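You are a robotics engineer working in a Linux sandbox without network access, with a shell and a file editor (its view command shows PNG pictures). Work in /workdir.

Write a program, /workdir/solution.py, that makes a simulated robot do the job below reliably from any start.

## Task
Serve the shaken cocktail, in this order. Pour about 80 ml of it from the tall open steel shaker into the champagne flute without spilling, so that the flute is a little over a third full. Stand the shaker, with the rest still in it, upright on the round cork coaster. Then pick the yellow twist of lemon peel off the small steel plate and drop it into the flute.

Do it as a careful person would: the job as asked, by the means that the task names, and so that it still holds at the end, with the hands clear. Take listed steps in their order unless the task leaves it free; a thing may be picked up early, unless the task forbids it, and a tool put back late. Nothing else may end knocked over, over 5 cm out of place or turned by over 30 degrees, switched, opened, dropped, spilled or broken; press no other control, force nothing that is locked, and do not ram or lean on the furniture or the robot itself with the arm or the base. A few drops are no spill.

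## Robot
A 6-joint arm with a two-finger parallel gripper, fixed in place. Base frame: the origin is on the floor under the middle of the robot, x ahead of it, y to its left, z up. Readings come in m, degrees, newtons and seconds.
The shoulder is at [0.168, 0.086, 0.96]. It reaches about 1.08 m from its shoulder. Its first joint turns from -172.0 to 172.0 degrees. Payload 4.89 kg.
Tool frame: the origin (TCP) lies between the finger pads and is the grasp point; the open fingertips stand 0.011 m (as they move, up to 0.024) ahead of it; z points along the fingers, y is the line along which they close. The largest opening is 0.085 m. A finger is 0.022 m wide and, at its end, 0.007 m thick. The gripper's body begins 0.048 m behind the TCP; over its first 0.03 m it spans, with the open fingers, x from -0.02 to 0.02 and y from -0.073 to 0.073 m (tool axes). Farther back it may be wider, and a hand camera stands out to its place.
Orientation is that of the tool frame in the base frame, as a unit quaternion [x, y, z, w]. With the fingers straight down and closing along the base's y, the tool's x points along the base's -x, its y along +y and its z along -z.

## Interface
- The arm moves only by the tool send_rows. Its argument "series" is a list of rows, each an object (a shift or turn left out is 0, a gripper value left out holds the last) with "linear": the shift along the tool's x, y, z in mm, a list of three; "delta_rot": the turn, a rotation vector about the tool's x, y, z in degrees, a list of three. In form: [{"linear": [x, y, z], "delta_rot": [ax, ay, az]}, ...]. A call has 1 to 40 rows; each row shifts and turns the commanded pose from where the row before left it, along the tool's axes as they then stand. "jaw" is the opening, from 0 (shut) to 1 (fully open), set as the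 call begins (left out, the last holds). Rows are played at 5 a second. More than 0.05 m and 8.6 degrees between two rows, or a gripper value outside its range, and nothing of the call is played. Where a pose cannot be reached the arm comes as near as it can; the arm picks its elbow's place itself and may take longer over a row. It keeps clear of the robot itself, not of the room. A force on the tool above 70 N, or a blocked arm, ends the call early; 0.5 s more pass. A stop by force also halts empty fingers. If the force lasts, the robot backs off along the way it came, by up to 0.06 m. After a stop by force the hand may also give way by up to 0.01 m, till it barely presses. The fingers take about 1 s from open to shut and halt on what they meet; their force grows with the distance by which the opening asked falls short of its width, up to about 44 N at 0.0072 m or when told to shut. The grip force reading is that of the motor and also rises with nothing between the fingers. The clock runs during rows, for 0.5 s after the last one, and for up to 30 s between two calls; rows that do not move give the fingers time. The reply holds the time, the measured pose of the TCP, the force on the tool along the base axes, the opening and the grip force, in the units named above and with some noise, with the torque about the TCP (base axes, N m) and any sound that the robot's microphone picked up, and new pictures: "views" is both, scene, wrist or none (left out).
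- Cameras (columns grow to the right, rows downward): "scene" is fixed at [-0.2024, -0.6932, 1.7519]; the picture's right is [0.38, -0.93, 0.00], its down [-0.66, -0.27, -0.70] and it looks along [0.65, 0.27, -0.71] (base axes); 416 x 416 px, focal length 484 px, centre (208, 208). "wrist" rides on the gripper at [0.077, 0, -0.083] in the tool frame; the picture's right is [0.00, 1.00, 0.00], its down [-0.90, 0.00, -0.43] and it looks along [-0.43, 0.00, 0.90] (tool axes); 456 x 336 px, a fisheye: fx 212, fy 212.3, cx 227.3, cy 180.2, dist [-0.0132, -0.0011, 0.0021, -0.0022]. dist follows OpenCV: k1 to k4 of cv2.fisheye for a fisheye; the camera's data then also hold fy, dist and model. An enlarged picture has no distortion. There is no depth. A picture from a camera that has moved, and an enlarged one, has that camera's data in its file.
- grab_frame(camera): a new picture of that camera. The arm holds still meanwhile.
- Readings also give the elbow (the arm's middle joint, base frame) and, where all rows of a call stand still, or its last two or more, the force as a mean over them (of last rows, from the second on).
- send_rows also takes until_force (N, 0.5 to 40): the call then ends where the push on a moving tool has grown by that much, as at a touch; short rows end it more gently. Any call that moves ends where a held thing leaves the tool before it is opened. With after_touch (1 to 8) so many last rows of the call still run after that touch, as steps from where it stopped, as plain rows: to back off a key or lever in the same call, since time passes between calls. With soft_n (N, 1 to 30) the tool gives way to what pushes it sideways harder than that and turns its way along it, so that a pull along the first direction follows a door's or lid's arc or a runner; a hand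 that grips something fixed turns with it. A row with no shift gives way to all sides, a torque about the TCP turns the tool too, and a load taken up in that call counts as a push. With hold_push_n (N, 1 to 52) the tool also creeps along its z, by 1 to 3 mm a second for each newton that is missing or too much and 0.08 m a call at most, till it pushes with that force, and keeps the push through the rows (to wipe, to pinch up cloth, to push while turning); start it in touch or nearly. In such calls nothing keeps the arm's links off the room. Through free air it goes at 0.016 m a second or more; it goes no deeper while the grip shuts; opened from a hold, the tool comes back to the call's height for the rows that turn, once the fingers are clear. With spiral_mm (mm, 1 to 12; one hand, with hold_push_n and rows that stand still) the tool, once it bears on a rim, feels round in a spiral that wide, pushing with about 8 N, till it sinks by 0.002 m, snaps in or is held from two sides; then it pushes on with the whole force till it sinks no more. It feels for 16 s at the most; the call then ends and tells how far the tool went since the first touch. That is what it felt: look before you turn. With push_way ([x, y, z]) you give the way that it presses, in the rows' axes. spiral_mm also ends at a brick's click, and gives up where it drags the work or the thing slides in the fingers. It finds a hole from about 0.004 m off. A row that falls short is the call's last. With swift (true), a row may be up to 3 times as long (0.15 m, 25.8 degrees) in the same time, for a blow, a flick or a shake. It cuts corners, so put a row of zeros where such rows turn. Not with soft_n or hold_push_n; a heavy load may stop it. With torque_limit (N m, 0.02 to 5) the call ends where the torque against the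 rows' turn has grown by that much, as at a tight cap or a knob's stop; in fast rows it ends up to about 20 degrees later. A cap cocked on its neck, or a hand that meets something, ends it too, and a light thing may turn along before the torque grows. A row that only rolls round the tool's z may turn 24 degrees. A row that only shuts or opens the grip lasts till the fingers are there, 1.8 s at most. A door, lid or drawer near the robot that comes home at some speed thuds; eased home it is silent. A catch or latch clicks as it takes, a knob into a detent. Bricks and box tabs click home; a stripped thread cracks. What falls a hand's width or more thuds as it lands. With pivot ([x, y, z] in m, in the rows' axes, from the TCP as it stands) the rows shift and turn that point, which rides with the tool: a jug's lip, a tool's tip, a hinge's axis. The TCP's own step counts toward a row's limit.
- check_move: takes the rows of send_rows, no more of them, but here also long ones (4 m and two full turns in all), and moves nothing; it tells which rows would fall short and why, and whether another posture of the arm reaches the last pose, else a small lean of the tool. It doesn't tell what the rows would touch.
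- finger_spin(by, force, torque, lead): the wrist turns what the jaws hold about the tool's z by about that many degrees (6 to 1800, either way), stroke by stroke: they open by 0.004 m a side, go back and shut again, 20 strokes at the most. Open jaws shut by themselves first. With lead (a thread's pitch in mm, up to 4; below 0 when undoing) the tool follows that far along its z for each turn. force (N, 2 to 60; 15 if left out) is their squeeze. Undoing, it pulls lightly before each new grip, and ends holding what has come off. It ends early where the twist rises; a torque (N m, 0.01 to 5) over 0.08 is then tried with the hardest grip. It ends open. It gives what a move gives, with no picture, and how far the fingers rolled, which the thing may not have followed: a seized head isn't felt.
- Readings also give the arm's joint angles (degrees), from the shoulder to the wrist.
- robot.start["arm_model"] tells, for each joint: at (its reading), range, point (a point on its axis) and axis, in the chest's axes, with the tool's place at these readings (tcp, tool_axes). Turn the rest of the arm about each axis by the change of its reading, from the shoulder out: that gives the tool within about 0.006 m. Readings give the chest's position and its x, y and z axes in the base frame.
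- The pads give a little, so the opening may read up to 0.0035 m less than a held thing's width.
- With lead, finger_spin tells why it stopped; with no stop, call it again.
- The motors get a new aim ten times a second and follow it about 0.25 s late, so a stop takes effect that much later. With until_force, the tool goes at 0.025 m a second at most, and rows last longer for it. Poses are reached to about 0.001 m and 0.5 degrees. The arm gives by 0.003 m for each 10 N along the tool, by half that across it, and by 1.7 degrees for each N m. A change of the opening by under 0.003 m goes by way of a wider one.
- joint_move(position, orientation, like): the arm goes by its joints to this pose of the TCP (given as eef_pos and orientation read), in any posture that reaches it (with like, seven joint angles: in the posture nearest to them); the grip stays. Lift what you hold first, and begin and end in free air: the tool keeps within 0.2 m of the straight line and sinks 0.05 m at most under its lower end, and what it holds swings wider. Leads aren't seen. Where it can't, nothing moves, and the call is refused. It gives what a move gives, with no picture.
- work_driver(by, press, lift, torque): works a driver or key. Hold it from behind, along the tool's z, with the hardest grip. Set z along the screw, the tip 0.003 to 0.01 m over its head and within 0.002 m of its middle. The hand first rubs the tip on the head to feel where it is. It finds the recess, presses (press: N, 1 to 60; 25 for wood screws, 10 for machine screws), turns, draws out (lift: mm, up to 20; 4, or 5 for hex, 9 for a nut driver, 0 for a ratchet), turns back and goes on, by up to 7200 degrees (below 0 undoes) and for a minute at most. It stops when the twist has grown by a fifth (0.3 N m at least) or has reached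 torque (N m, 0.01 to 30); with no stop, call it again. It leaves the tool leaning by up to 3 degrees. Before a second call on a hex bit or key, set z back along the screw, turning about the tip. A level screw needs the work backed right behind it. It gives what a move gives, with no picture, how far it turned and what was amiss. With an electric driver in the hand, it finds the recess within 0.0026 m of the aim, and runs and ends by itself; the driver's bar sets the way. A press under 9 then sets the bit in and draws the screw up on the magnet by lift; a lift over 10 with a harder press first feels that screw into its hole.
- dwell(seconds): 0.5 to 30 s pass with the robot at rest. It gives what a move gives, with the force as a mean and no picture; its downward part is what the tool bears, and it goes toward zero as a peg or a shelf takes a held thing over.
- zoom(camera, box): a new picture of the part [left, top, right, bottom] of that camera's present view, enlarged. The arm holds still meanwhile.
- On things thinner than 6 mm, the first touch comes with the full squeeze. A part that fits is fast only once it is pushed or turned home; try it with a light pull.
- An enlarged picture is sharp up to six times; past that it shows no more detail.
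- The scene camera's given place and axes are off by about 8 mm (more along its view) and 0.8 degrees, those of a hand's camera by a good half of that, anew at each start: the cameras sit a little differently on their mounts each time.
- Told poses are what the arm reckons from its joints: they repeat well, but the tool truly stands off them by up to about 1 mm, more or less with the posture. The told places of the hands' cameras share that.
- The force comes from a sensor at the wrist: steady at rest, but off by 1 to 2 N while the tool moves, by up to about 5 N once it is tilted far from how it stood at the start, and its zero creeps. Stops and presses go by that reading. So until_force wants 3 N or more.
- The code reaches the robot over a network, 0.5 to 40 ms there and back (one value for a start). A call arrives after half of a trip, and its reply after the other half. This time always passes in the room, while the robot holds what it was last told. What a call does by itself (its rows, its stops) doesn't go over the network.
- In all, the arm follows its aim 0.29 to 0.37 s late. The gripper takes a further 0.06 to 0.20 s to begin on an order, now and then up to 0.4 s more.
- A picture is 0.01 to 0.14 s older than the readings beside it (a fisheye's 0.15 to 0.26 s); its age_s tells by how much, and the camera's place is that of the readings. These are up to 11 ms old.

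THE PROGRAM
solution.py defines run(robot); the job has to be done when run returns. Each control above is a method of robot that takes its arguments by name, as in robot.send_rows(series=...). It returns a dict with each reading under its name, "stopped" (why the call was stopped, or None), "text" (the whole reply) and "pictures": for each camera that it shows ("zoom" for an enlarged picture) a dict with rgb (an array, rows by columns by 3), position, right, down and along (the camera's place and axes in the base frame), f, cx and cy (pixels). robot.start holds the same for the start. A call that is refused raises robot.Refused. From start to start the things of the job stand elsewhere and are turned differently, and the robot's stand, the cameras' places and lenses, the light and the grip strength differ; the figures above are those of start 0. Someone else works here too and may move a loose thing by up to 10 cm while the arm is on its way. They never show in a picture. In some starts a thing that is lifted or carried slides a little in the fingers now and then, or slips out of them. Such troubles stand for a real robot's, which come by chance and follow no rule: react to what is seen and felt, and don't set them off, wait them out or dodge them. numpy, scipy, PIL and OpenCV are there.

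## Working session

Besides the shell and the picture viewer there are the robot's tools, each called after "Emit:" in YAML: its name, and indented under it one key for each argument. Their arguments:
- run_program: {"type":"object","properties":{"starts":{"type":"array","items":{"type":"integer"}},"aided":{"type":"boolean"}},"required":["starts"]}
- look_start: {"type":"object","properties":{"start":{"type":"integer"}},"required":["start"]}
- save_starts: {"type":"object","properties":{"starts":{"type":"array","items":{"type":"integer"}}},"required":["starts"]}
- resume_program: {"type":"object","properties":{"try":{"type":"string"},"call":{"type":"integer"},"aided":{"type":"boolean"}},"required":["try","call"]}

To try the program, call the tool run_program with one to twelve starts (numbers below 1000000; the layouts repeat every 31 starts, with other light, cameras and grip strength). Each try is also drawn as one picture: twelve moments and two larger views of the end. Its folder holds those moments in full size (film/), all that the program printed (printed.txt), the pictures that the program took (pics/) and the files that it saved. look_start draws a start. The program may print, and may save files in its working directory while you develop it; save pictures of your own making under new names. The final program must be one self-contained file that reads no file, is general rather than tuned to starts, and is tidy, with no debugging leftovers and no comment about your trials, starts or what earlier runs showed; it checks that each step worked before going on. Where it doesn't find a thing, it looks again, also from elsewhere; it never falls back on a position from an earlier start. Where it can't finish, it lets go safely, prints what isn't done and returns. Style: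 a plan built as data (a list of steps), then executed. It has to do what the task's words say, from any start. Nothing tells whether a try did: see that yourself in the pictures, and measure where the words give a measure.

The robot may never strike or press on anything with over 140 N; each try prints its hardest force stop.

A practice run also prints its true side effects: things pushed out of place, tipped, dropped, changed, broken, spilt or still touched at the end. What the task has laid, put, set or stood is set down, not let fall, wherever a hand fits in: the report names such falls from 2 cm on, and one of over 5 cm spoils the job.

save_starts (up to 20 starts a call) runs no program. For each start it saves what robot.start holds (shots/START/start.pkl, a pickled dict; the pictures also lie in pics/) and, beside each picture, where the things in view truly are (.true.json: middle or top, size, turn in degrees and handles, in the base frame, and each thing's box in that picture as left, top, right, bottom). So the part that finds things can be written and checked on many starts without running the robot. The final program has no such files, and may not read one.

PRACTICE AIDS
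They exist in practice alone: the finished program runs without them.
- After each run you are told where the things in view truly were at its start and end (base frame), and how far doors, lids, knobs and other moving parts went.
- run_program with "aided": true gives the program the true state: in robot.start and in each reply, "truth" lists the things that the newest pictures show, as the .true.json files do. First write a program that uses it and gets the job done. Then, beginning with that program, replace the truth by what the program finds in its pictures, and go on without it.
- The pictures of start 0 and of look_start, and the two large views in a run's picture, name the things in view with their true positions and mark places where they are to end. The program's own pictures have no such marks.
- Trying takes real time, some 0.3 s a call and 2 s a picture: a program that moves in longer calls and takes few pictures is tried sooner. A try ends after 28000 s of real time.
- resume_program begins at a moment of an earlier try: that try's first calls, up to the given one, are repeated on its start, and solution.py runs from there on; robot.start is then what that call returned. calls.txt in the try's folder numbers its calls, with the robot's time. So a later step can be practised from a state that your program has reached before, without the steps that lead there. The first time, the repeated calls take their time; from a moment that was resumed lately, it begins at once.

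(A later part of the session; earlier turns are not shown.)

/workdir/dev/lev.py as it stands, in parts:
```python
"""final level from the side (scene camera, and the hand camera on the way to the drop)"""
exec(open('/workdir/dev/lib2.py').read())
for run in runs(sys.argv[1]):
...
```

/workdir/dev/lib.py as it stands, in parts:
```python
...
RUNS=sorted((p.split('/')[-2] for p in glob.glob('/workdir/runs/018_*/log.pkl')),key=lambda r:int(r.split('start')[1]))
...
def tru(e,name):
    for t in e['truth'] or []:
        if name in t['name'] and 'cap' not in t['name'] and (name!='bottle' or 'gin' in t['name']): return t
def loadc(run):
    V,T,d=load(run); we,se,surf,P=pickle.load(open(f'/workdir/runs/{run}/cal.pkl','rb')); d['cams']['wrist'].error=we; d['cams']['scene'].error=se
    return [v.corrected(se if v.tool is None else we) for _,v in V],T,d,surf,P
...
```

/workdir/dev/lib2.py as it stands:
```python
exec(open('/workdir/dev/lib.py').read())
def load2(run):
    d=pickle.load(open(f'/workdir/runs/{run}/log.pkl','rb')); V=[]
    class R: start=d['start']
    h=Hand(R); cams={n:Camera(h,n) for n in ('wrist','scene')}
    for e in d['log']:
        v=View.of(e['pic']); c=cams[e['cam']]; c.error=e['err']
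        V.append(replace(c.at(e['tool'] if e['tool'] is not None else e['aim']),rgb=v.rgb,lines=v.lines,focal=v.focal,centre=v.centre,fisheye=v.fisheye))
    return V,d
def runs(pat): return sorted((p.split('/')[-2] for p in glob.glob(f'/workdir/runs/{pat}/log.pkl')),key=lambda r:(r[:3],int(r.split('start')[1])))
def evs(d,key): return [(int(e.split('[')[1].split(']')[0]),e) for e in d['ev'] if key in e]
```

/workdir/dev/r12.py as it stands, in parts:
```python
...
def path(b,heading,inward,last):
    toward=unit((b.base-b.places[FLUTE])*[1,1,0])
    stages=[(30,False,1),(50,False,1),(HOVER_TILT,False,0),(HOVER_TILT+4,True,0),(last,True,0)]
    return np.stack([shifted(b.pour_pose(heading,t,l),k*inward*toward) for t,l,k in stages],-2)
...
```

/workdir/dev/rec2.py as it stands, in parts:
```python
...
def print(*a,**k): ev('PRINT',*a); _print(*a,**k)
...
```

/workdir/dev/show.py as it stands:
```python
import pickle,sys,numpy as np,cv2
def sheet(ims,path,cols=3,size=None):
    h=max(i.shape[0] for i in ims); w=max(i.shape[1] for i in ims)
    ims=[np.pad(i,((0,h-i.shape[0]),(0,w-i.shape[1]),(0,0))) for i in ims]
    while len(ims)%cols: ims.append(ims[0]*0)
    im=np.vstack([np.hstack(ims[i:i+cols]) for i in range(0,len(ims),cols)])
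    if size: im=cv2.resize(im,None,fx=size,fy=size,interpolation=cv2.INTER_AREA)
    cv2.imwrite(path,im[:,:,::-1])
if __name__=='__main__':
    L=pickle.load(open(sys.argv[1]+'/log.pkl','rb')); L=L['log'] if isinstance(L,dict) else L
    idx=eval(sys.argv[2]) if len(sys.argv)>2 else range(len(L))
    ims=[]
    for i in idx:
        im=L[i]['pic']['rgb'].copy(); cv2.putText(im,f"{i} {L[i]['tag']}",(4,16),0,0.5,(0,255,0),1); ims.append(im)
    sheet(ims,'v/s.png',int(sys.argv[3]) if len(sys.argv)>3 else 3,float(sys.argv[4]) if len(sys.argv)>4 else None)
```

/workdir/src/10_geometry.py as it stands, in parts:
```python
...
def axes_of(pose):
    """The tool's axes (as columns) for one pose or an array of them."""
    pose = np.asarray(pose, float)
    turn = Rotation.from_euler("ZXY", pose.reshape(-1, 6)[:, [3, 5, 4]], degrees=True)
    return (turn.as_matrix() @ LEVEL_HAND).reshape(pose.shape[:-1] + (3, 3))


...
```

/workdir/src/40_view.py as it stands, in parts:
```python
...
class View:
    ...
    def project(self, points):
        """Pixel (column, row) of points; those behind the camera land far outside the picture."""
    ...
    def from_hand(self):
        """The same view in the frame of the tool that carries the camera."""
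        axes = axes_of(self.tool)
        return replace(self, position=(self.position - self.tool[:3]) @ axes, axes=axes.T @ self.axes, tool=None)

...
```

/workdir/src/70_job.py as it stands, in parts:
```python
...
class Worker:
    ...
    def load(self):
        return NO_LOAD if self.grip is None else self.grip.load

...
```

```bash
cd /workdir; for s in 126 128 130 132 133 135 137; do echo "=== $s"; grep -E "pick_up_twist|drop_twist" runs/020_start$s/ev.txt | cut -c1-190 | head -22; done
```

```text
=== 126
236.0 pick_up_twist [42] fit plate [0.5201, -0.6603, 0.9208] [1.0, -0.3] 0.7635
236.0 pick_up_twist [43] find_twist [0.5176, -0.66, 0.9263] 174.9125
239.7 pick_up_twist [43] begin plate [180.0, 90.0] 0.0524
241.0 pick_up_twist [44] find_twist [0.5202, -0.6604, 0.9263] 173.2623
247.3 pick_up_twist [44] play stopped in row 17: the force on the tool changed by as much as was asked; the commanded pose now lies on the row's line, as far along as the tool got
247.3 pick_up_twist [44] touch_down -0.0714 [0.5193, -0.6601, 0.9439]
255.4 pick_up_twist [45] check_twist [-0.0005, 0.0, 0.021] 0.0239
265.6 drop_twist [45] play stopped in row 40: the held thing left the tool; the commanded pose is now the measured one
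265.6 drop_twist [45] PRINT Could not drop the twist into the flute: stopped in row 40: the held thing left the tool; the commanded pose is now the measured one
280.9 drop_twist [46] fit plate [0.5201, -0.6603, 0.9208] [0.0, 0.0] 0.7656
280.9 drop_twist [47] find_twist none
285.5 drop_twist [48] find_twist [0.3074, -0.5637, 0.9263] 179.857
285.5 drop_twist [48] PRINT Could not drop the twist into the flute: no room for the hand at the plate
293.2 drop_twist [49] fit plate [0.5205, -0.66, 0.9208] [0.4, 0.3] 0.7598
293.2 drop_twist [50] find_twist none
297.9 drop_twist [51] find_twist [0.3075, -0.5642, 0.9263] 179.9369
297.9 drop_twist [51] PRINT Could not drop the twist into the flute: no room for the hand at the plate
305.7 drop_twist [52] fit plate [0.5202, -0.6602, 0.9208] [-0.3, -0.1] 0.7859
305.7 drop_twist [53] find_twist none
310.3 drop_twist [54] find_twist [0.3078, -0.5638, 0.9263] 178.9833
310.3 drop_twist [54] PRINT Could not drop the twist into the flute: no room for the hand at the plate
318.1 drop_twist [55] fit plate [0.5204, -0.6603, 0.9208] [0.1, -0.1] 0.7738
=== 128
382.2 pick_up_twist [74] fit plate [0.5222, -0.7105, 0.9196] [0.4, 1.0] 0.6785
382.2 pick_up_twist [75] find_twist [0.5196, -0.7108, 0.9251] 178.5852
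386.5 pick_up_twist [75] begin plate [180.0, 90.0] 0.0455
387.8 pick_up_twist [76] find_twist [0.5201, -0.7104, 0.9251] 172.6959
393.9 pick_up_twist [76] play stopped in row 15: the force on the tool changed by as much as was asked; the commanded pose now lies on the row's line, as far along as the tool got
393.9 pick_up_twist [76] touch_down -0.0689 [0.5195, -0.71, 0.9452]
402.2 pick_up_twist [77] check_twist [-0.0005, 0.0, 0.021] 0.0244
407.6 drop_twist [77] play stopped in row 15: the held thing left the tool; the commanded pose is now the measured one
407.6 drop_twist [77] PRINT Could not drop the twist into the flute: stopped in row 15: the held thing left the tool; the commanded pose is now the measured one
415.4 drop_twist [78] fit plate [0.5222, -0.7108, 0.9196] [0.0, -0.3] 0.6429
415.4 drop_twist [79] find_twist none
419.8 drop_twist [80] find_twist none
432.1 drop_twist [81] find_twist none
441.8 drop_twist [82] find_twist none
446.7 drop_twist [83] find_twist none
446.7 drop_twist [83] PRINT Could not drop the twist into the flute: no sight of the twist
454.6 drop_twist [84] fit plate [0.5221, -0.7105, 0.9196] [-0.1, 0.3] 0.6603
454.6 drop_twist [85] find_twist none
459.0 drop_twist [86] find_twist none
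471.3 drop_twist [87] find_twist none
481.0 drop_twist [88] find_twist none
486.1 drop_twist [89] find_twist none
=== 130
308.5 pick_up_twist [47] fit plate [0.47, -0.6596, 0.9209] [0.5, -0.7] 0.7537
308.5 pick_up_twist [48] find_twist [0.4677, -0.66, 0.9264] 177.1737
312.4 pick_up_twist [48] begin plate [180.0, 90.0] 0.0722
313.7 pick_up_twist [49] find_twist [0.4693, -0.6604, 0.9264] 175.8214
320.1 pick_up_twist [49] play stopped in row 18: the force on the tool changed by as much as was asked; the commanded pose now lies on the row's line, as far along as the tool got
320.1 pick_up_twist [49] touch_down -0.0707 [0.4696, -0.6602, 0.9447]
328.2 pick_up_twist [50] check_twist [-0.0015, 0.0, 0.021] 0.0245
333.6 drop_twist [50] play stopped in row 16: the held thing left the tool; the commanded pose is now the measured one
333.6 drop_twist [50] PRINT Could not drop the twist into the flute: stopped in row 16: the held thing left the tool; the commanded pose is now the measured one
342.9 drop_twist [51] fit plate [0.47, -0.6597, 0.9209] [0.0, -0.1] 0.7565
342.9 drop_twist [52] find_twist none
347.9 drop_twist [53] find_twist [0.1991, -0.6765, 0.9264] 138.5705
347.9 drop_twist [53] PRINT Could not drop the twist into the flute: no room for the hand at the plate
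356.0 drop_twist [54] fit plate [0.4696, -0.6599, 0.9209] [-0.4, -0.1] 0.746
356.0 drop_twist [55] find_twist none
361.0 drop_twist [56] find_twist [0.199, -0.6757, 0.9264] 139.2945
361.0 drop_twist [56] PRINT Could not drop the twist into the flute: no room for the hand at the plate
369.2 drop_twist [57] fit plate [0.4697, -0.6597, 0.9209] [0.1, 0.1] 0.7519
369.2 drop_twist [58] find_twist none
374.2 drop_twist [59] find_twist [0.199, -0.6757, 0.9264] 140.0534
374.2 drop_twist [59] PRINT Could not drop the twist into the flute: no room for the hand at the plate
382.3 drop_twist [60] fit plate [0.47, -0.6599, 0.9209] [0.3, -0.1] 0.7593
=== 132
224.9 pick_up_twist [38] fit plate [0.5195, -0.6098, 0.9223] [0.3, -0.7] 0.7227
224.9 pick_up_twist [39] find_twist [0.5174, -0.6093, 0.9278] 175.0084
229.3 pick_up_twist [39] begin plate [180.0, 90.0] 0.057
230.7 pick_up_twist [40] find_twist [0.5203, -0.6098, 0.9278] 174.3962
237.4 pick_up_twist [40] play stopped in row 19: the force on the tool changed by as much as was asked; the commanded pose now lies on the row's line, as far along as the tool got
237.4 pick_up_twist [40] touch_down -0.0724 [0.5204, -0.6096, 0.9444]
245.6 pick_up_twist [41] check_twist [-0.0025, 0.0, 0.021] 0.0245
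250.6 drop_twist [41] play stopped in row 14: the held thing left the tool; the commanded pose is now the measured one
250.6 drop_twist [41] PRINT Could not drop the twist into the flute: stopped in row 14: the held thing left the tool; the commanded pose is now the measured one
259.9 drop_twist [42] fit plate [0.5195, -0.6098, 0.9223] [0.0, 0.0] 0.7307
259.9 drop_twist [43] find_twist none
264.4 drop_twist [44] find_twist none
276.8 drop_twist [45] find_twist none
286.5 drop_twist [46] find_twist none
291.4 drop_twist [47] find_twist none
291.4 drop_twist [47] PRINT Could not drop the twist into the flute: no sight of the twist
298.9 drop_twist [48] fit plate [0.5197, -0.6102, 0.9223] [0.1, -0.4] 0.755
298.9 drop_twist [49] find_twist none
303.3 drop_twist [50] find_twist none
315.7 drop_twist [51] find_twist none
325.4 drop_twist [52] find_twist none
330.4 drop_twist [53] find_twist none
=== 133
226.5 pick_up_twist [40] fit plate [0.5199, -0.6097, 0.9215] [0.3, -0.3] 0.7185
226.5 pick_up_twist [41] find_twist [0.5177, -0.6101, 0.927] 179.7642
229.1 pick_up_twist [41] begin plate [180.0, 80.0] 0.0263
230.4 pick_up_twist [42] find_twist [0.5194, -0.6103, 0.927] 176.7506
236.5 pick_up_twist [42] play stopped in row 15: the force on the tool changed by as much as was asked; the commanded pose now lies on the row's line, as far along as the tool got
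236.5 pick_up_twist [42] touch_down -0.0696 [0.5156, -0.6095, 0.9461]
241.8 pick_up_twist [42] play stopped in row 3: the held thing left the tool; the commanded pose is now the measured one
244.3 pick_up_twist [42] PRINT Could not pick up the twist: stopped in row 3: the held thing left the tool; the commanded pose is now the measured one
251.9 pick_up_twist [43] fit plate [0.5195, -0.6103, 0.9215] [-0.4, -0.6] 0.7025
251.9 pick_up_twist [44] find_twist [0.5174, -0.6108, 0.927] 178.5286
254.5 pick_up_twist [44] begin plate [180.0, 80.0] 0.0263
255.9 pick_up_twist [45] find_twist [0.5197, -0.6105, 0.927] 176.2332
261.6 pick_up_twist [45] play stopped in row 15: the force on the tool changed by as much as was asked; the commanded pose now lies on the row's line, as far along as the tool got
261.6 pick_up_twist [45] touch_down -0.0697 [0.5161, -0.6099, 0.946]
267.1 pick_up_twist [45] play stopped in row 4: the held thing left the tool; the commanded pose is now the measured one
269.7 pick_up_twist [45] PRINT Could not pick up the twist: stopped in row 4: the held thing left the tool; the commanded pose is now the measured one
277.1 pick_up_twist [46] fit plate [0.5197, -0.6096, 0.9215] [0.3, 0.7] 0.7075
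277.1 pick_up_twist [47] find_twist [0.5177, -0.6105, 0.927] 178.6832
279.8 pick_up_twist [47] begin plate [180.0, 80.0] 0.0261
281.1 pick_up_twist [48] find_twist [0.5195, -0.6108, 0.927] 175.2227
287.1 pick_up_twist [48] play stopped in row 15: the force on the tool changed by as much as was asked; the commanded pose now lies on the row's line, as far along as the tool got
287.1 pick_up_twist [48] touch_down -0.0694 [0.5162, -0.6107, 0.9463]
=== 135
224.7 pick_up_twist [38] fit plate [0.8353, -0.169, 0.9199] [-0.3, 0.6] 0.666
224.7 pick_up_twist [39] find_twist [0.8334, -0.1713, 0.9254] -139.5039
228.4 pick_up_twist [39] begin plate [180.0, 90.0] 0.0735
229.7 pick_up_twist [40] find_twist [0.8339, -0.1705, 0.9254] -143.0269
236.1 pick_up_twist [40] play stopped in row 16: the force on the tool changed by as much as was asked; the commanded pose now lies on the row's line, as far along as the tool got
236.1 pick_up_twist [40] touch_down -0.0686 [0.8339, -0.1715, 0.9458]
242.9 pick_up_twist [40] play stopped in row 8: the held thing left the tool; the commanded pose is now the measured one
246.0 pick_up_twist [40] PRINT Could not pick up the twist: stopped in row 8: the held thing left the tool; the commanded pose is now the measured one
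254.6 pick_up_twist [41] fit plate [0.8337, -0.1695, 0.9199] [-1.6, -0.5] 0.6923
254.6 pick_up_twist [42] find_twist none
258.7 pick_up_twist [43] find_twist none
271.7 pick_up_twist [44] find_twist none
282.0 pick_up_twist [45] find_twist none
287.2 pick_up_twist [46] find_twist none
287.2 pick_up_twist [46] PRINT Could not pick up the twist: no sight of the twist
294.7 pick_up_twist [47] fit plate [0.8343, -0.1715, 0.9199] [0.6, -2.0] 0.6606
294.7 pick_up_twist [48] find_twist none
298.7 pick_up_twist [49] find_twist none
311.7 pick_up_twist [50] find_twist none
322.2 pick_up_twist [51] find_twist none
327.4 pick_up_twist [52] find_twist none
327.4 pick_up_twist [52] PRINT Could not pick up the twist: no sight of the twist
=== 137
256.1 pick_up_twist [52] fit plate [0.4711, -0.6608, 0.9257] [2.6, -1.4] 0.6507
256.1 pick_up_twist [53] find_twist [0.4678, -0.6595, 0.9312] 175.3776
259.8 pick_up_twist [53] begin plate [180.0, 90.0] 0.0735
261.1 pick_up_twist [54] find_twist [0.4717, -0.66, 0.9312] 174.3642
268.0 pick_up_twist [54] play stopped in row 20: the force on the tool changed by as much as was asked; the commanded pose now lies on the row's line, as far along as the tool got
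268.0 pick_up_twist [54] touch_down -0.0755 [0.4705, -0.6594, 0.9447]
276.5 pick_up_twist [55] check_twist [-0.002, 0.0, 0.021] 0.0244
286.8 drop_twist [55] play stopped in row 40: the held thing left the tool; the commanded pose is now the measured one
286.8 drop_twist [55] PRINT Could not drop the twist into the flute: stopped in row 40: the held thing left the tool; the commanded pose is now the measured one
302.5 drop_twist [56] fit plate [0.4708, -0.6608, 0.9257] [-0.3, 0.0] 0.6617
302.5 drop_twist [57] find_twist none
306.7 drop_twist [58] find_twist none
319.1 drop_twist [59] find_twist none
328.9 drop_twist [60] find_twist none
334.5 drop_twist [61] find_twist none
334.5 drop_twist [61] PRINT Could not drop the twist into the flute: no sight of the twist
342.1 drop_twist [62] fit plate [0.4709, -0.6611, 0.9257] [0.1, -0.3] 0.6555
342.1 drop_twist [63] find_twist none
346.4 drop_twist [64] find_twist none
358.8 drop_twist [65] find_twist none
368.9 drop_twist [66] find_twist none
374.4 drop_twist [67] find_twist none
```

```bash
cd /workdir; cat > dev/t1.py <<'E'
import pickle,cv2,numpy as np,sys
sys.path.insert(0,'dev')
from show import sheet
ims=[]
for r,idx in [('020_start126',[44,45]),('020_start132',[40,41]),('020_start130',[49,50]),('020_start133',[42,45]),('020_start135',[40,42]),('020_start137',[54,55])]:
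    L=pickle.load(open(f'runs/{r}/log.pkl','rb'))['log']
    for i in idx:
        im=L[i]['pic']['rgb'].copy(); cv2.putText(im,f"{r[-3:]} {i}",(4,16),0,0.5,(0,255,0),1); ims.append(im)
sheet(ims,'v/s.png',4,0.8)
E
python dev/t1.py; for s in 125 129 131 134 136; do echo "=== $s"; grep -E "pick_up_twist|drop_twist" runs/020_start$s/ev.txt | grep -E "touch_down|check_twist|begin|left" | cut -c1-150 | head -22; done
```

```text
=== 125
212.9 pick_up_twist [39] begin plate [180.0, 90.0] 0.0562
221.0 pick_up_twist [40] touch_down -0.0716 [0.5704, -0.6103, 0.9444]
229.1 pick_up_twist [41] check_twist [-0.002, 0.0, 0.021] 0.0241
240.6 drop_twist [41] begin flute [-175.0, 38.0] 0.0563
245.8 drop_twist [43] check_twist [-0.002, 0.0, 0.021] 0.0241
=== 129
229.3 pick_up_twist [39] begin plate [180.0, 90.0] 0.0662
237.2 pick_up_twist [40] touch_down -0.0705 [0.5701, -0.611, 0.9448]
245.4 pick_up_twist [41] check_twist [-0.002, 0.0, 0.021] 0.024
252.8 drop_twist [41] begin flute [-45.0, 30.0] 0.0591
258.0 drop_twist [43] check_twist [-0.0095, 0.0, 0.021] 0.024
=== 131
257.1 pick_up_twist [54] begin plate [180.0, 90.0] 0.0334
264.0 pick_up_twist [55] touch_down -0.0687 [0.762, -0.1022, 0.9446]
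271.9 pick_up_twist [56] check_twist [0.0015, 0.0, 0.021] 0.0245
282.0 drop_twist [56] begin flute [-160.0, 30.0] 0.0497
287.0 drop_twist [58] check_twist [0.0015, 0.0, 0.021] 0.0241
=== 134
228.3 pick_up_twist [41] begin plate [180.0, 90.0] 0.0553
235.8 pick_up_twist [42] touch_down -0.0702 [0.569, -0.6607, 0.9444]
244.2 pick_up_twist [43] check_twist [-0.001, 0.0, 0.021] 0.0241
256.1 drop_twist [43] begin flute [-165.0, 38.0] 0.0889
261.3 drop_twist [45] check_twist [-0.001, 0.0, 0.021] 0.0241
=== 136
231.5 pick_up_twist [41] begin plate [180.0, 90.0] 0.0735
239.5 pick_up_twist [42] touch_down -0.075 [0.4714, -0.6582, 0.9441]
247.8 pick_up_twist [43] check_twist [-0.0035, 0.0, 0.021] 0.0245
257.9 drop_twist [43] begin flute [170.0, 38.0] 0.0826
263.1 drop_twist [45] check_twist [-0.004, 0.0, 0.021] 0.0245
```

View /workdir/v/s.png

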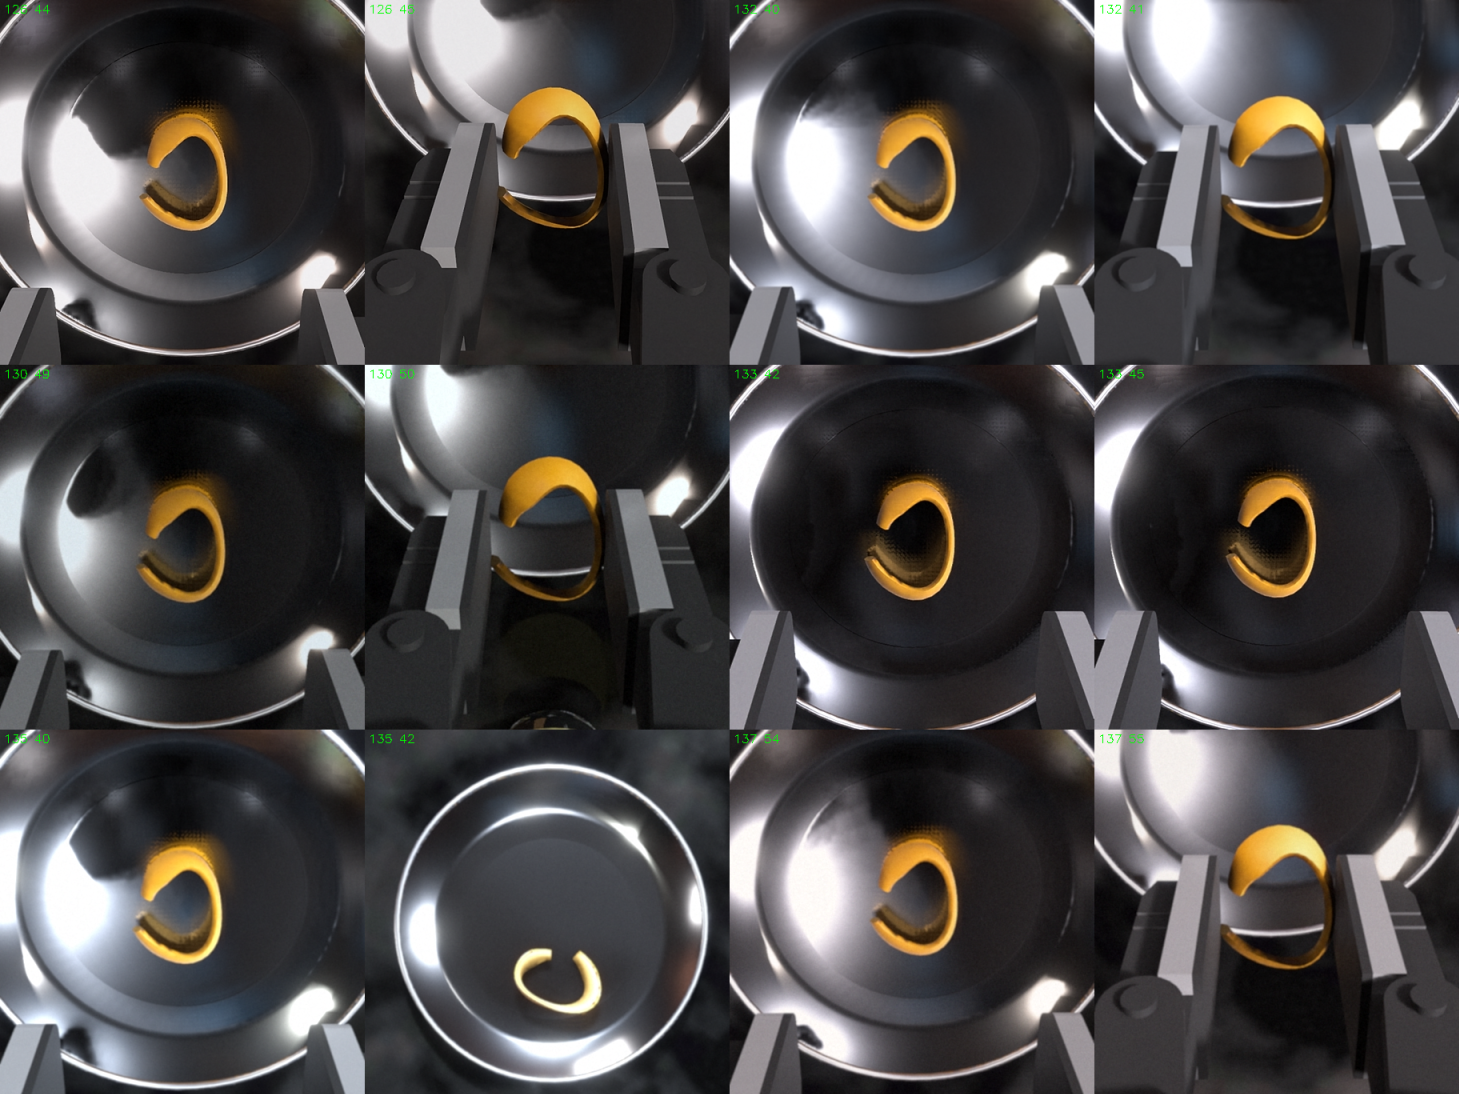

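```bash
cd /workdir; ls old old/src_1205; grep -n -i -A32 "def pick_up_twist" old/src_1205/*.py | cut -d- -f3- | head -70; grep -n "TWIST" old/src_1205/*.py | head; for d in runs/018_*; do echo $d; grep -i -E "twist|left" $d/printed.txt | head -5; done; ls runs/020_start126; head -5 runs/020_start126/calls.txt
```

```text
old:
src_1205
src_1345

old/src_1205:
10_geometry.py
20_arm.py
30_hand.py
40_view.py
50_shapes.py
70_job.py
old/src_1205/70_job.py:168:    def pick_up_twist(self):
        self.go_and_face(self.room(), self.twist[0], self.twist[1], 70, 0.28)
        self.confirm_twist()
        self.hand.set_opening(0.046)
        option = self.begin(self.twist_path, options([0, 180], [90, 80, 100, 70, 110]), PLATE)
        self.confirm_twist()
        above, near = self.twist_path(*option)
        self.hand.move(near, speed=0.08)
        self.note(self.touch_down(0.026), raised(near, -0.012))
        self.hand.move(raised(self.hand.measured(), 0.004))
        self.note(self.hand.set_opening(0.021, rows=8), raised(near, -0.012))
        self.hand.move(above, speed=0.08)
        self.measure_twist()

    def drop_path(self, heading):
        mouth = self.places[FLUTE] + (FLUTE.height + 0.016) * UP
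        drop = pose_placing(self.twist_in_hand, mouth, heading, DROP_PITCH)
        return np.stack([shifted(drop, rise * UP - back * level_way(heading)) for rise, back in [(0.10, 0.10), (0.03, 0.035), (0, 0)]], -2)

    def drop_twist(self):
        heading, = self.begin(self.drop_path, options(HEADINGS), FLUTE)
        for corner in (1, 2):
            self.confirm(FLUTE)
            self.hand.move(self.drop_path(heading)[corner], speed=0.06)
        self.measure_twist()
        self.hand.set_opening(0.05, rows=10)
        self.measure_twist()
        self.hand.move(self.drop_path(heading)[1::-1], speed=0.08)
        self.confirm(FLUTE)


runs/018_start102
SETBACK pick_up_twist stopped in row 4: the held thing left the tool; the commanded pose is now the measured one 173.3|
runs/018_start103
runs/018_start105
runs/018_start109
runs/018_start110
runs/018_start111
runs/018_start114
runs/018_start120
runs/018_start94
runs/018_start96
runs/018_start97
runs/018_start98
calls.txt
ev.txt
film
film.png
log.pkl
pics
printed.txt
solution.py
1 1.4 s dwell
2 3.3 s send_rows
3 3.3 s zoom
4 3.4 s zoom
5 3.5 s zoom
```

```bash
cd /workdir; cat dev/lib.py; python - <<'E'
import pickle
d=pickle.load(open('runs/018_start94/log.pkl','rb'))
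L=d['log'] if isinstance(d,dict) else d
for i,e in enumerate(L):
    if 'twist' in e['tag']: print(i,e['tag'],e['cam'],e['opening'],e['tool'].round(4) if e.get('tool') is not None else None,[t for t in (e['truth'] or []) if 'twist' in str(t.get('name',''))])
E
grep -n "DROP_PITCH\|speed" old/src_1205/70_job.py | head -20; sed -n 150,168p old/src_1205/70_job.py
```

```text
import glob,pickle,json,sys,time
sys.path.insert(0,'/workdir/dev')
from show import sheet
for _f in sorted(glob.glob('/workdir/src/*.py')): exec(compile(open(_f).read(),_f,'exec'))
np.set_printoptions(precision=4,suppress=True,linewidth=170)
def truth_of(s):
    T={}
    for cam in ['scene','wrist']:
        for t in json.load(open(f'/workdir/shots/{s%31}/pics/000_{cam}.true.json'))['things']: T[t['name']]=t
    P={n.split()[-1]:np.array(T[n]['centre'][:2]) for n in ['cocktail shaker','champagne flute','coaster','lemon twist']}
    tw=T['lemon twist']; Rz=Rotation.from_euler('z',tw['yaw'],degrees=True).as_matrix()[:2,:2]
    for n,xy in dict(bottle=(.174,-.428),jigger=(.381,-.495),plate=(.57,-.66),lid=(-.06,-.428),tray=(-.162,-.598),pail=(.81,-.45),mixer=(.922,-.54)).items():
        P[n]=P['twist']+Rz@(np.array(xy)-[0.568,-0.659])
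    return P
def load(run):
    d=pickle.load(open(f'/workdir/runs/{run}/log.pkl','rb')); V=[]
    class R: start=d['start']
    h=Hand(R); d['cams']={n:Camera(h,n) for n in ('wrist','scene')}
    for e in d['log']:
        v=View.of(e['pic']); V.append((e['tag'],replace(d['cams'][e['cam']].at(e['tool'] if e['tool'] is not None else e['aim']),rgb=v.rgb,lines=v.lines,focal=v.focal,centre=v.centre,fisheye=v.fisheye)))
    return V,truth_of(int(run.split('start')[1])),d
def unwrap(v,xy,H,Rm,k=3):
    h=np.arange(H,-15,-1/k)[:,None]/1000; r=np.arange(-Rm,Rm,1/k)[None,:]/1000
    d=np.append(np.array(xy)-v.position[:2],0); D=np.linalg.norm(d); d/=D; n=np.array([d[1],-d[0],0])
    P=np.append(xy,0.92)+h[...,None]*UP+(r*np.sqrt(1-(r/D)**2))[...,None]*n-(r*r/D)[...,None]*d
    u=v.project(P).astype(np.float32); im=cv2.remap(v.rgb,u[...,0],u[...,1],cv2.INTER_CUBIC)
    im=(255*(im/255.)**0.6).astype(np.uint8)
    for y in range(0,H,20): cv2.line(im,(0,int((H-y)*k)),(12,int((H-y)*k)),(0,255,0)); cv2.putText(im,str(y),(14,int((H-y)*k)+4),0,0.35,(0,255,0))
    for x in range(-Rm//10*10+10,Rm,10):
        for y in range(0,H,10): im[int((H-y)*k)-1:int((H-y)*k)+1,int((x+Rm)*k)]=(255,0,0)
    return im
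RUNS=sorted((p.split('/')[-2] for p in glob.glob('/workdir/runs/018_*/log.pkl')),key=lambda r:int(r.split('start')[1]))
def raw(e):
    return View.of(e['pic'],e['tool'])
def tru(e,name):
    for t in e['truth'] or []:
        if name in t['name'] and 'cap' not in t['name'] and (name!='bottle' or 'gin' in t['name']): return t
def loadc(run):
    V,T,d=load(run); we,se,surf,P=pickle.load(open(f'/workdir/runs/{run}/cal.pkl','rb')); d['cams']['wrist'].error=we; d['cams']['scene'].error=se
    return [v.corrected(se if v.tool is None else we) for _,v in V],T,d,surf,P
def pic(run,i,g=0.7): 
    im=pickle.load(open(f'/workdir/runs/{run}/log.pkl','rb'))['log'][i]['pic']['rgb']; return (255*(im/255.)**g).astype(np.uint8)
38 pick_up_twist wrist 0.0851 [ 4.8550e-01 -6.0760e-01  1.0996e+00  3.5840e-01  6.9964e+01  5.3000e-02] [{'name': 'lemon twist', 'centre': [0.568, -0.609, 0.927], 'size': [0.035, 0.026, 0.009], 'yaw': 0.0, 'tilt': 2, 'foot_top_z': [0.922, 0.932]}]
39 pick_up_twist wrist 0.0465 [ 0.5685 -0.6089  1.0158  0.459  89.6553  0.2278] [{'name': 'lemon twist', 'centre': [0.568, -0.609, 0.927], 'size': [0.035, 0.026, 0.009], 'yaw': 0.0, 'tilt': 2, 'foot_top_z': [0.922, 0.932]}]
40 pick_up_twist wrist 0.0248 [ 0.5688 -0.6083  1.0159 -0.1141 90.229  -0.2294] [{'name': 'lemon twist', 'centre': [0.568, -0.609, 0.995], 'size': [0.035, 0.026, 0.009], 'yaw': 0.0, 'tilt': 2, 'foot_top_z': [0.99, 1.0]}]
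41 drop_twist wrist 0.0248 [ 4.113000e-01 -5.479000e-01  1.191200e+00 -1.751303e+02  3.774030e+01
  3.700000e-02] [{'name': 'lemon twist', 'centre': [0.396, -0.55, 1.177], 'size': [0.035, 0.026, 0.009], 'yaw': -175.0, 'tilt': 52, 'foot_top_z': [1.16, 1.194]}]
42 drop_twist wrist 0.0248 [   0.3467   -0.5527    1.1213 -175.2842   38.0909    0.2555] [{'name': 'lemon twist', 'centre': [0.331, -0.555, 1.107], 'size': [0.035, 0.026, 0.009], 'yaw': -175.0, 'tilt': 52, 'foot_top_z': [1.09, 1.124]}]
43 drop_twist wrist 0.0248 [   0.3118   -0.5557    1.0912 -175.2842   38.0909    0.2555] [{'name': 'lemon twist', 'centre': [0.296, -0.558, 1.077], 'size': [0.035, 0.026, 0.009], 'yaw': -175.0, 'tilt': 52, 'foot_top_z': [1.06, 1.094]}]
44 drop_twist wrist 0.0505 [   0.3118   -0.5557    1.0912 -175.2842   38.0909    0.2555] [{'name': 'lemon twist', 'centre': [0.294, -0.558, 0.937], 'size': [0.035, 0.026, 0.009], 'yaw': -175.0, 'tilt': 2, 'foot_top_z': [0.932, 0.942]}]
45 drop_twist wrist 0.0505 [ 4.116000e-01 -5.479000e-01  1.190700e+00 -1.753362e+02  3.799230e+01
  1.483000e-01] [{'name': 'lemon twist', 'centre': [0.294, -0.558, 0.937], 'size': [0.035, 0.026, 0.009], 'yaw': -175.0, 'tilt': 2, 'foot_top_z': [0.932, 0.942]}]
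12:DROP_PITCH = 30.0
60:        return {} if self.grip is None else {"speed": 0.12, "turn_rate": 25.0}
99:        for corner, speed in [(1, 0.12), (2, 0.06)]:
101:            self.hand.move(self.grasp_path(*option)[corner], speed=speed)
106:        self.hand.move(lifted, speed=0.08)
127:        self.hand.move(self.pour_path(heading)[1:3], speed=0.1, turn_rate=14)
130:        self.hand.move(self.pour_path(heading)[3], speed=0.04, turn_rate=4)
134:        self.hand.move(self.pour_path(heading)[2::-1], speed=0.1, turn_rate=14)
151:        self.hand.move(raised(path[1], -0.018), speed=0.08)
156:        self.hand.move(path[2], speed=0.06)
158:        self.hand.move(path[3], speed=0.12)
175:        self.hand.move(near, speed=0.08)
179:        self.hand.move(above, speed=0.08)
184:        drop = pose_placing(self.twist_in_hand, mouth, heading, DROP_PITCH)
191:            self.hand.move(self.drop_path(heading)[corner], speed=0.06)
195:        self.hand.move(self.drop_path(heading)[1::-1], speed=0.08)
        path = self.stand_path(*option)
        self.hand.move(raised(path[1], -0.018), speed=0.08)
        self.note(self.touch_down(0.024), raised(path[1], -0.03))
        self.hand.set_opening(FULL_OPENING, rows=8)
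        self.grip = None
        self.places[SHAKER] = self.places[COASTER] + COASTER_TOP * UP
        self.hand.move(path[2], speed=0.06)
        self.confirm(SHAKER)
        self.hand.move(path[3], speed=0.12)
        self.confirm(SHAKER)

    # ------------------------------------------------------------ the twist

    def twist_path(self, turn, pitch):
        middle, heading = self.twist
        touch = pose_placing(np.array([0, 0, FINGERTIP - 0.004]), middle, heading + turn, pitch)
        return np.stack([raised(touch, 0.07), raised(touch, 0.012)], -2)

    def pick_up_twist(self):
```

```bash
cd /workdir; cat > dev/t2.py <<'E'
exec(open('dev/lib2.py').read())
ims=[]
def top(v,c,ex,ey,lab):
    k=9; m=np.arange(-25,25,1/k)/1000
    P=c+(-m)[:,None,None]*ex+m[None,:,None]*ey
    u=v.project(P).astype(np.float32); im=cv2.remap(v.rgb,u[...,0],u[...,1],cv2.INTER_CUBIC)
    im=(255*(im/255.)**0.7).astype(np.uint8)
    for a in range(0,51,5):
        for b in range(0,51,5): cv2.circle(im,(a*k,b*k),2 if (a,b)==(25,25) else 1,(0,255,255),-1)
    cv2.putText(im,lab,(4,16),0,0.5,(0,255,0),1); return im
V,T,d,surf,P=loadc('018_start94')
c=np.array([0.568,-0.609,0.927])
for i in (38,39): ims.append(top(V[i],c,np.array([1.,0,0]),np.array([0,-1.,0]),f'{i} world'))
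for i in (40,43): ims.append(top(V[i].from_hand(),np.array([0,0,0.021]),np.array([1.,0,0]),np.array([0,1.,0]),f'{i} hand'))
for r,i in [('020_start126',45),('020_start132',41),('020_start125',41),('020_start131',56)]:
    V,d=load2(r); ims.append(top(V[i].from_hand(),np.array([0,0,0.021]),np.array([1.,0,0]),np.array([0,1.,0]),f'{r} hand'))
sheet(ims,'v/s.png',4,0.85)
E
python dev/t2.py
```

```text
(no output)
```

View /workdir/v/s.png

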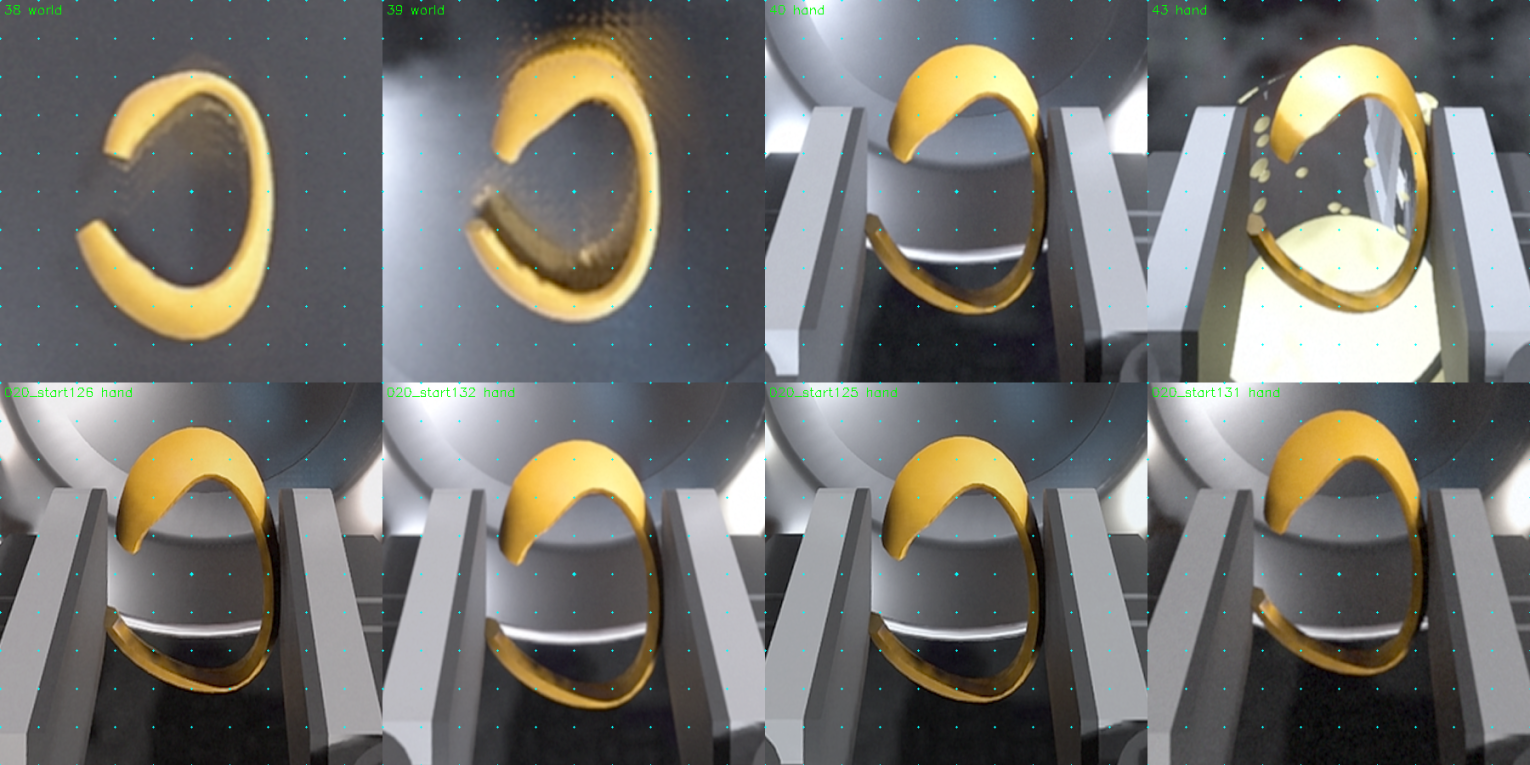

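```bash
cd /workdir; for d in runs/019* runs/020*; do echo "$(basename $d) $(tail -3 $d/printed.txt | grep -v -E "^Could|^Not|^Served" | cut -c1-150) | left: $(grep -c 'play stopped.*left' $d/ev.txt)"; done; python - <<'E'
import pickle,glob,numpy as np
from scipy.spatial.transform import Rotation as R
exec(open('dev/lib.py').read())
for r in RUNS:
    d=pickle.load(open(f'runs/{r}/log.pkl','rb')); o=[]; s=[]
    for e in d['log']:
        if e['tool'] is None: continue
        t=tru(e,'twist')
        if t and 0.02<e['opening']<0.03: o.append(((np.array(t['centre'])-e['tool'][:3])@axes_of(e['tool'])*1000).round().astype(int).tolist()+[round(e['opening']*1e3,1)])
        t=tru(e,'shaker')
        if t and 0.066<e['opening']<0.081 and t.get('tilt') is not None: s.append(int(round(e['tool'][4]-t['tilt'])))
    print(r,o,s)
E
```

```text
019_start124 0 8 43 76 81 | left: 0
019_start127 0 0 16 54 76 85 u32>44 u44>45 | left: 1
020_start125 0 17 40 80 | left: 0
020_start126 u30>20 u30>19 u19>35 0 0 0 28 65 83 u44>42 | left: 1
020_start128 u27>21 u27>17 u27>17 0 u27>18 u27>17 0 u27>16 0 u27>20 0 u27>21 0 u27>16 0 u27>21 u27>22 0 u27>22 0 u27>22 60 u27>20 0 u27>20 63 u27>20 0 u27>20 0 u27 | left: 1
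020_start129 0 13 45 78 | left: 0
020_start130 u32>35 u35>46 u46>48 0 u33>41 32 67 77 | left: 1
020_start131 0 0 33 74 86 | left: 0
020_start132 u32>31 0 17 55 76 u38>40 | left: 1
020_start133 u32>32 0 0 39 73 79 | left: 5
020_start134 0 0 39 72 81 | left: 0
020_start135 0 0 53 79 u36>47 u47>46 | left: 1
020_start136 u32>32 0 14 51 73 80 | left: 0
020_start137 u36>35 0 0 15 53 69 82 u36>37 | left: 1
018_start94 [[-1, 1, 21, 24.8], [-2, -1, 21, 24.8], [-1, -1, 21, 24.8], [-1, -1, 21, 24.8]] [36, 36, 36, 37, 37, 36, 36, 37, 37, 37, 36, 37]
018_start96 [] [32, 32, 32]
018_start97 [[-1, 0, 21, 24.8], [-1, 0, 21, 24.8], [0, 0, 21, 24.8], [-1, 0, 20, 24.4]] [27, 27, 28, 28, 28, 28, 28, 28, 28, 28, 37, 20]
018_start98 [[-1, -1, 20, 24.8], [-2, -1, 20, 24.8], [-1, -1, 20, 24.8], [-2, -1, 20, 24.8]] [36, 36, 36, 36, 36, 37, 36, 36, 36, 36, 37, 35]
018_start102 [[0, -2, 28, 21.3]] [32, 32, 32, 33, 33, 33, 32, 33, 33, 33, 33, 33]
018_start103 [[0, 0, 20, 24.7], [-2, 0, 19, 24.7], [-1, -1, 19, 24.7], [-1, 0, 19, 24.7]] [36, 36, 38, 41, 41, 45, 44, 44, 44, 44, 44, 41]
018_start105 [[0, 0, 20, 24.8], [0, -1, 20, 24.8], [0, 0, 21, 24.8], [1, 0, 21, 24.8]] [32, 31, 32, 32, 32, 32, 32, 32, 32, 32, 32, 32]
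018_start109 [[-1, 0, 22, 24.4], [-1, 0, 20, 24.4], [-1, 0, 21, 24.4], [-1, -1, 21, 24.4]] [36, 36, 35, 41, 41, 42, 42, 42, 42, 42, 44, 37]
018_start110 [[-1, 0, 21, 24.4], [0, -1, 21, 24.4], [-1, -1, 21, 24.4], [0, 0, 21, 24.4]] [36, 36, 35, 36, 36, 36, 35, 36, 35, 35, 36, 35]
018_start111 [[1, 0, 20, 24.4], [1, -1, 21, 24.4], [2, 0, 21, 24.4], [1, 0, 21, 24.4]] [32, 32, 32, 43, 43, 43, 43, 43, 43, 43, 53, 36]
018_start114 [[-1, 0, 21, 24.4], [-2, 0, 21, 24.4], [-2, 0, 21, 24.4], [-1, 0, 21, 24.4]] [36, 33, 46, 47, 47, 47, 46, 47, 46, 46, 47, 45]
018_start120 [[-1, -1, 22, 24.8], [-1, 0, 20, 24.8], [-1, 0, 21, 24.8], [-1, 0, 22, 24.8]] [36, 36, 36, 36, 36, 36, 35, 36, 36, 36, 36, 36]
```

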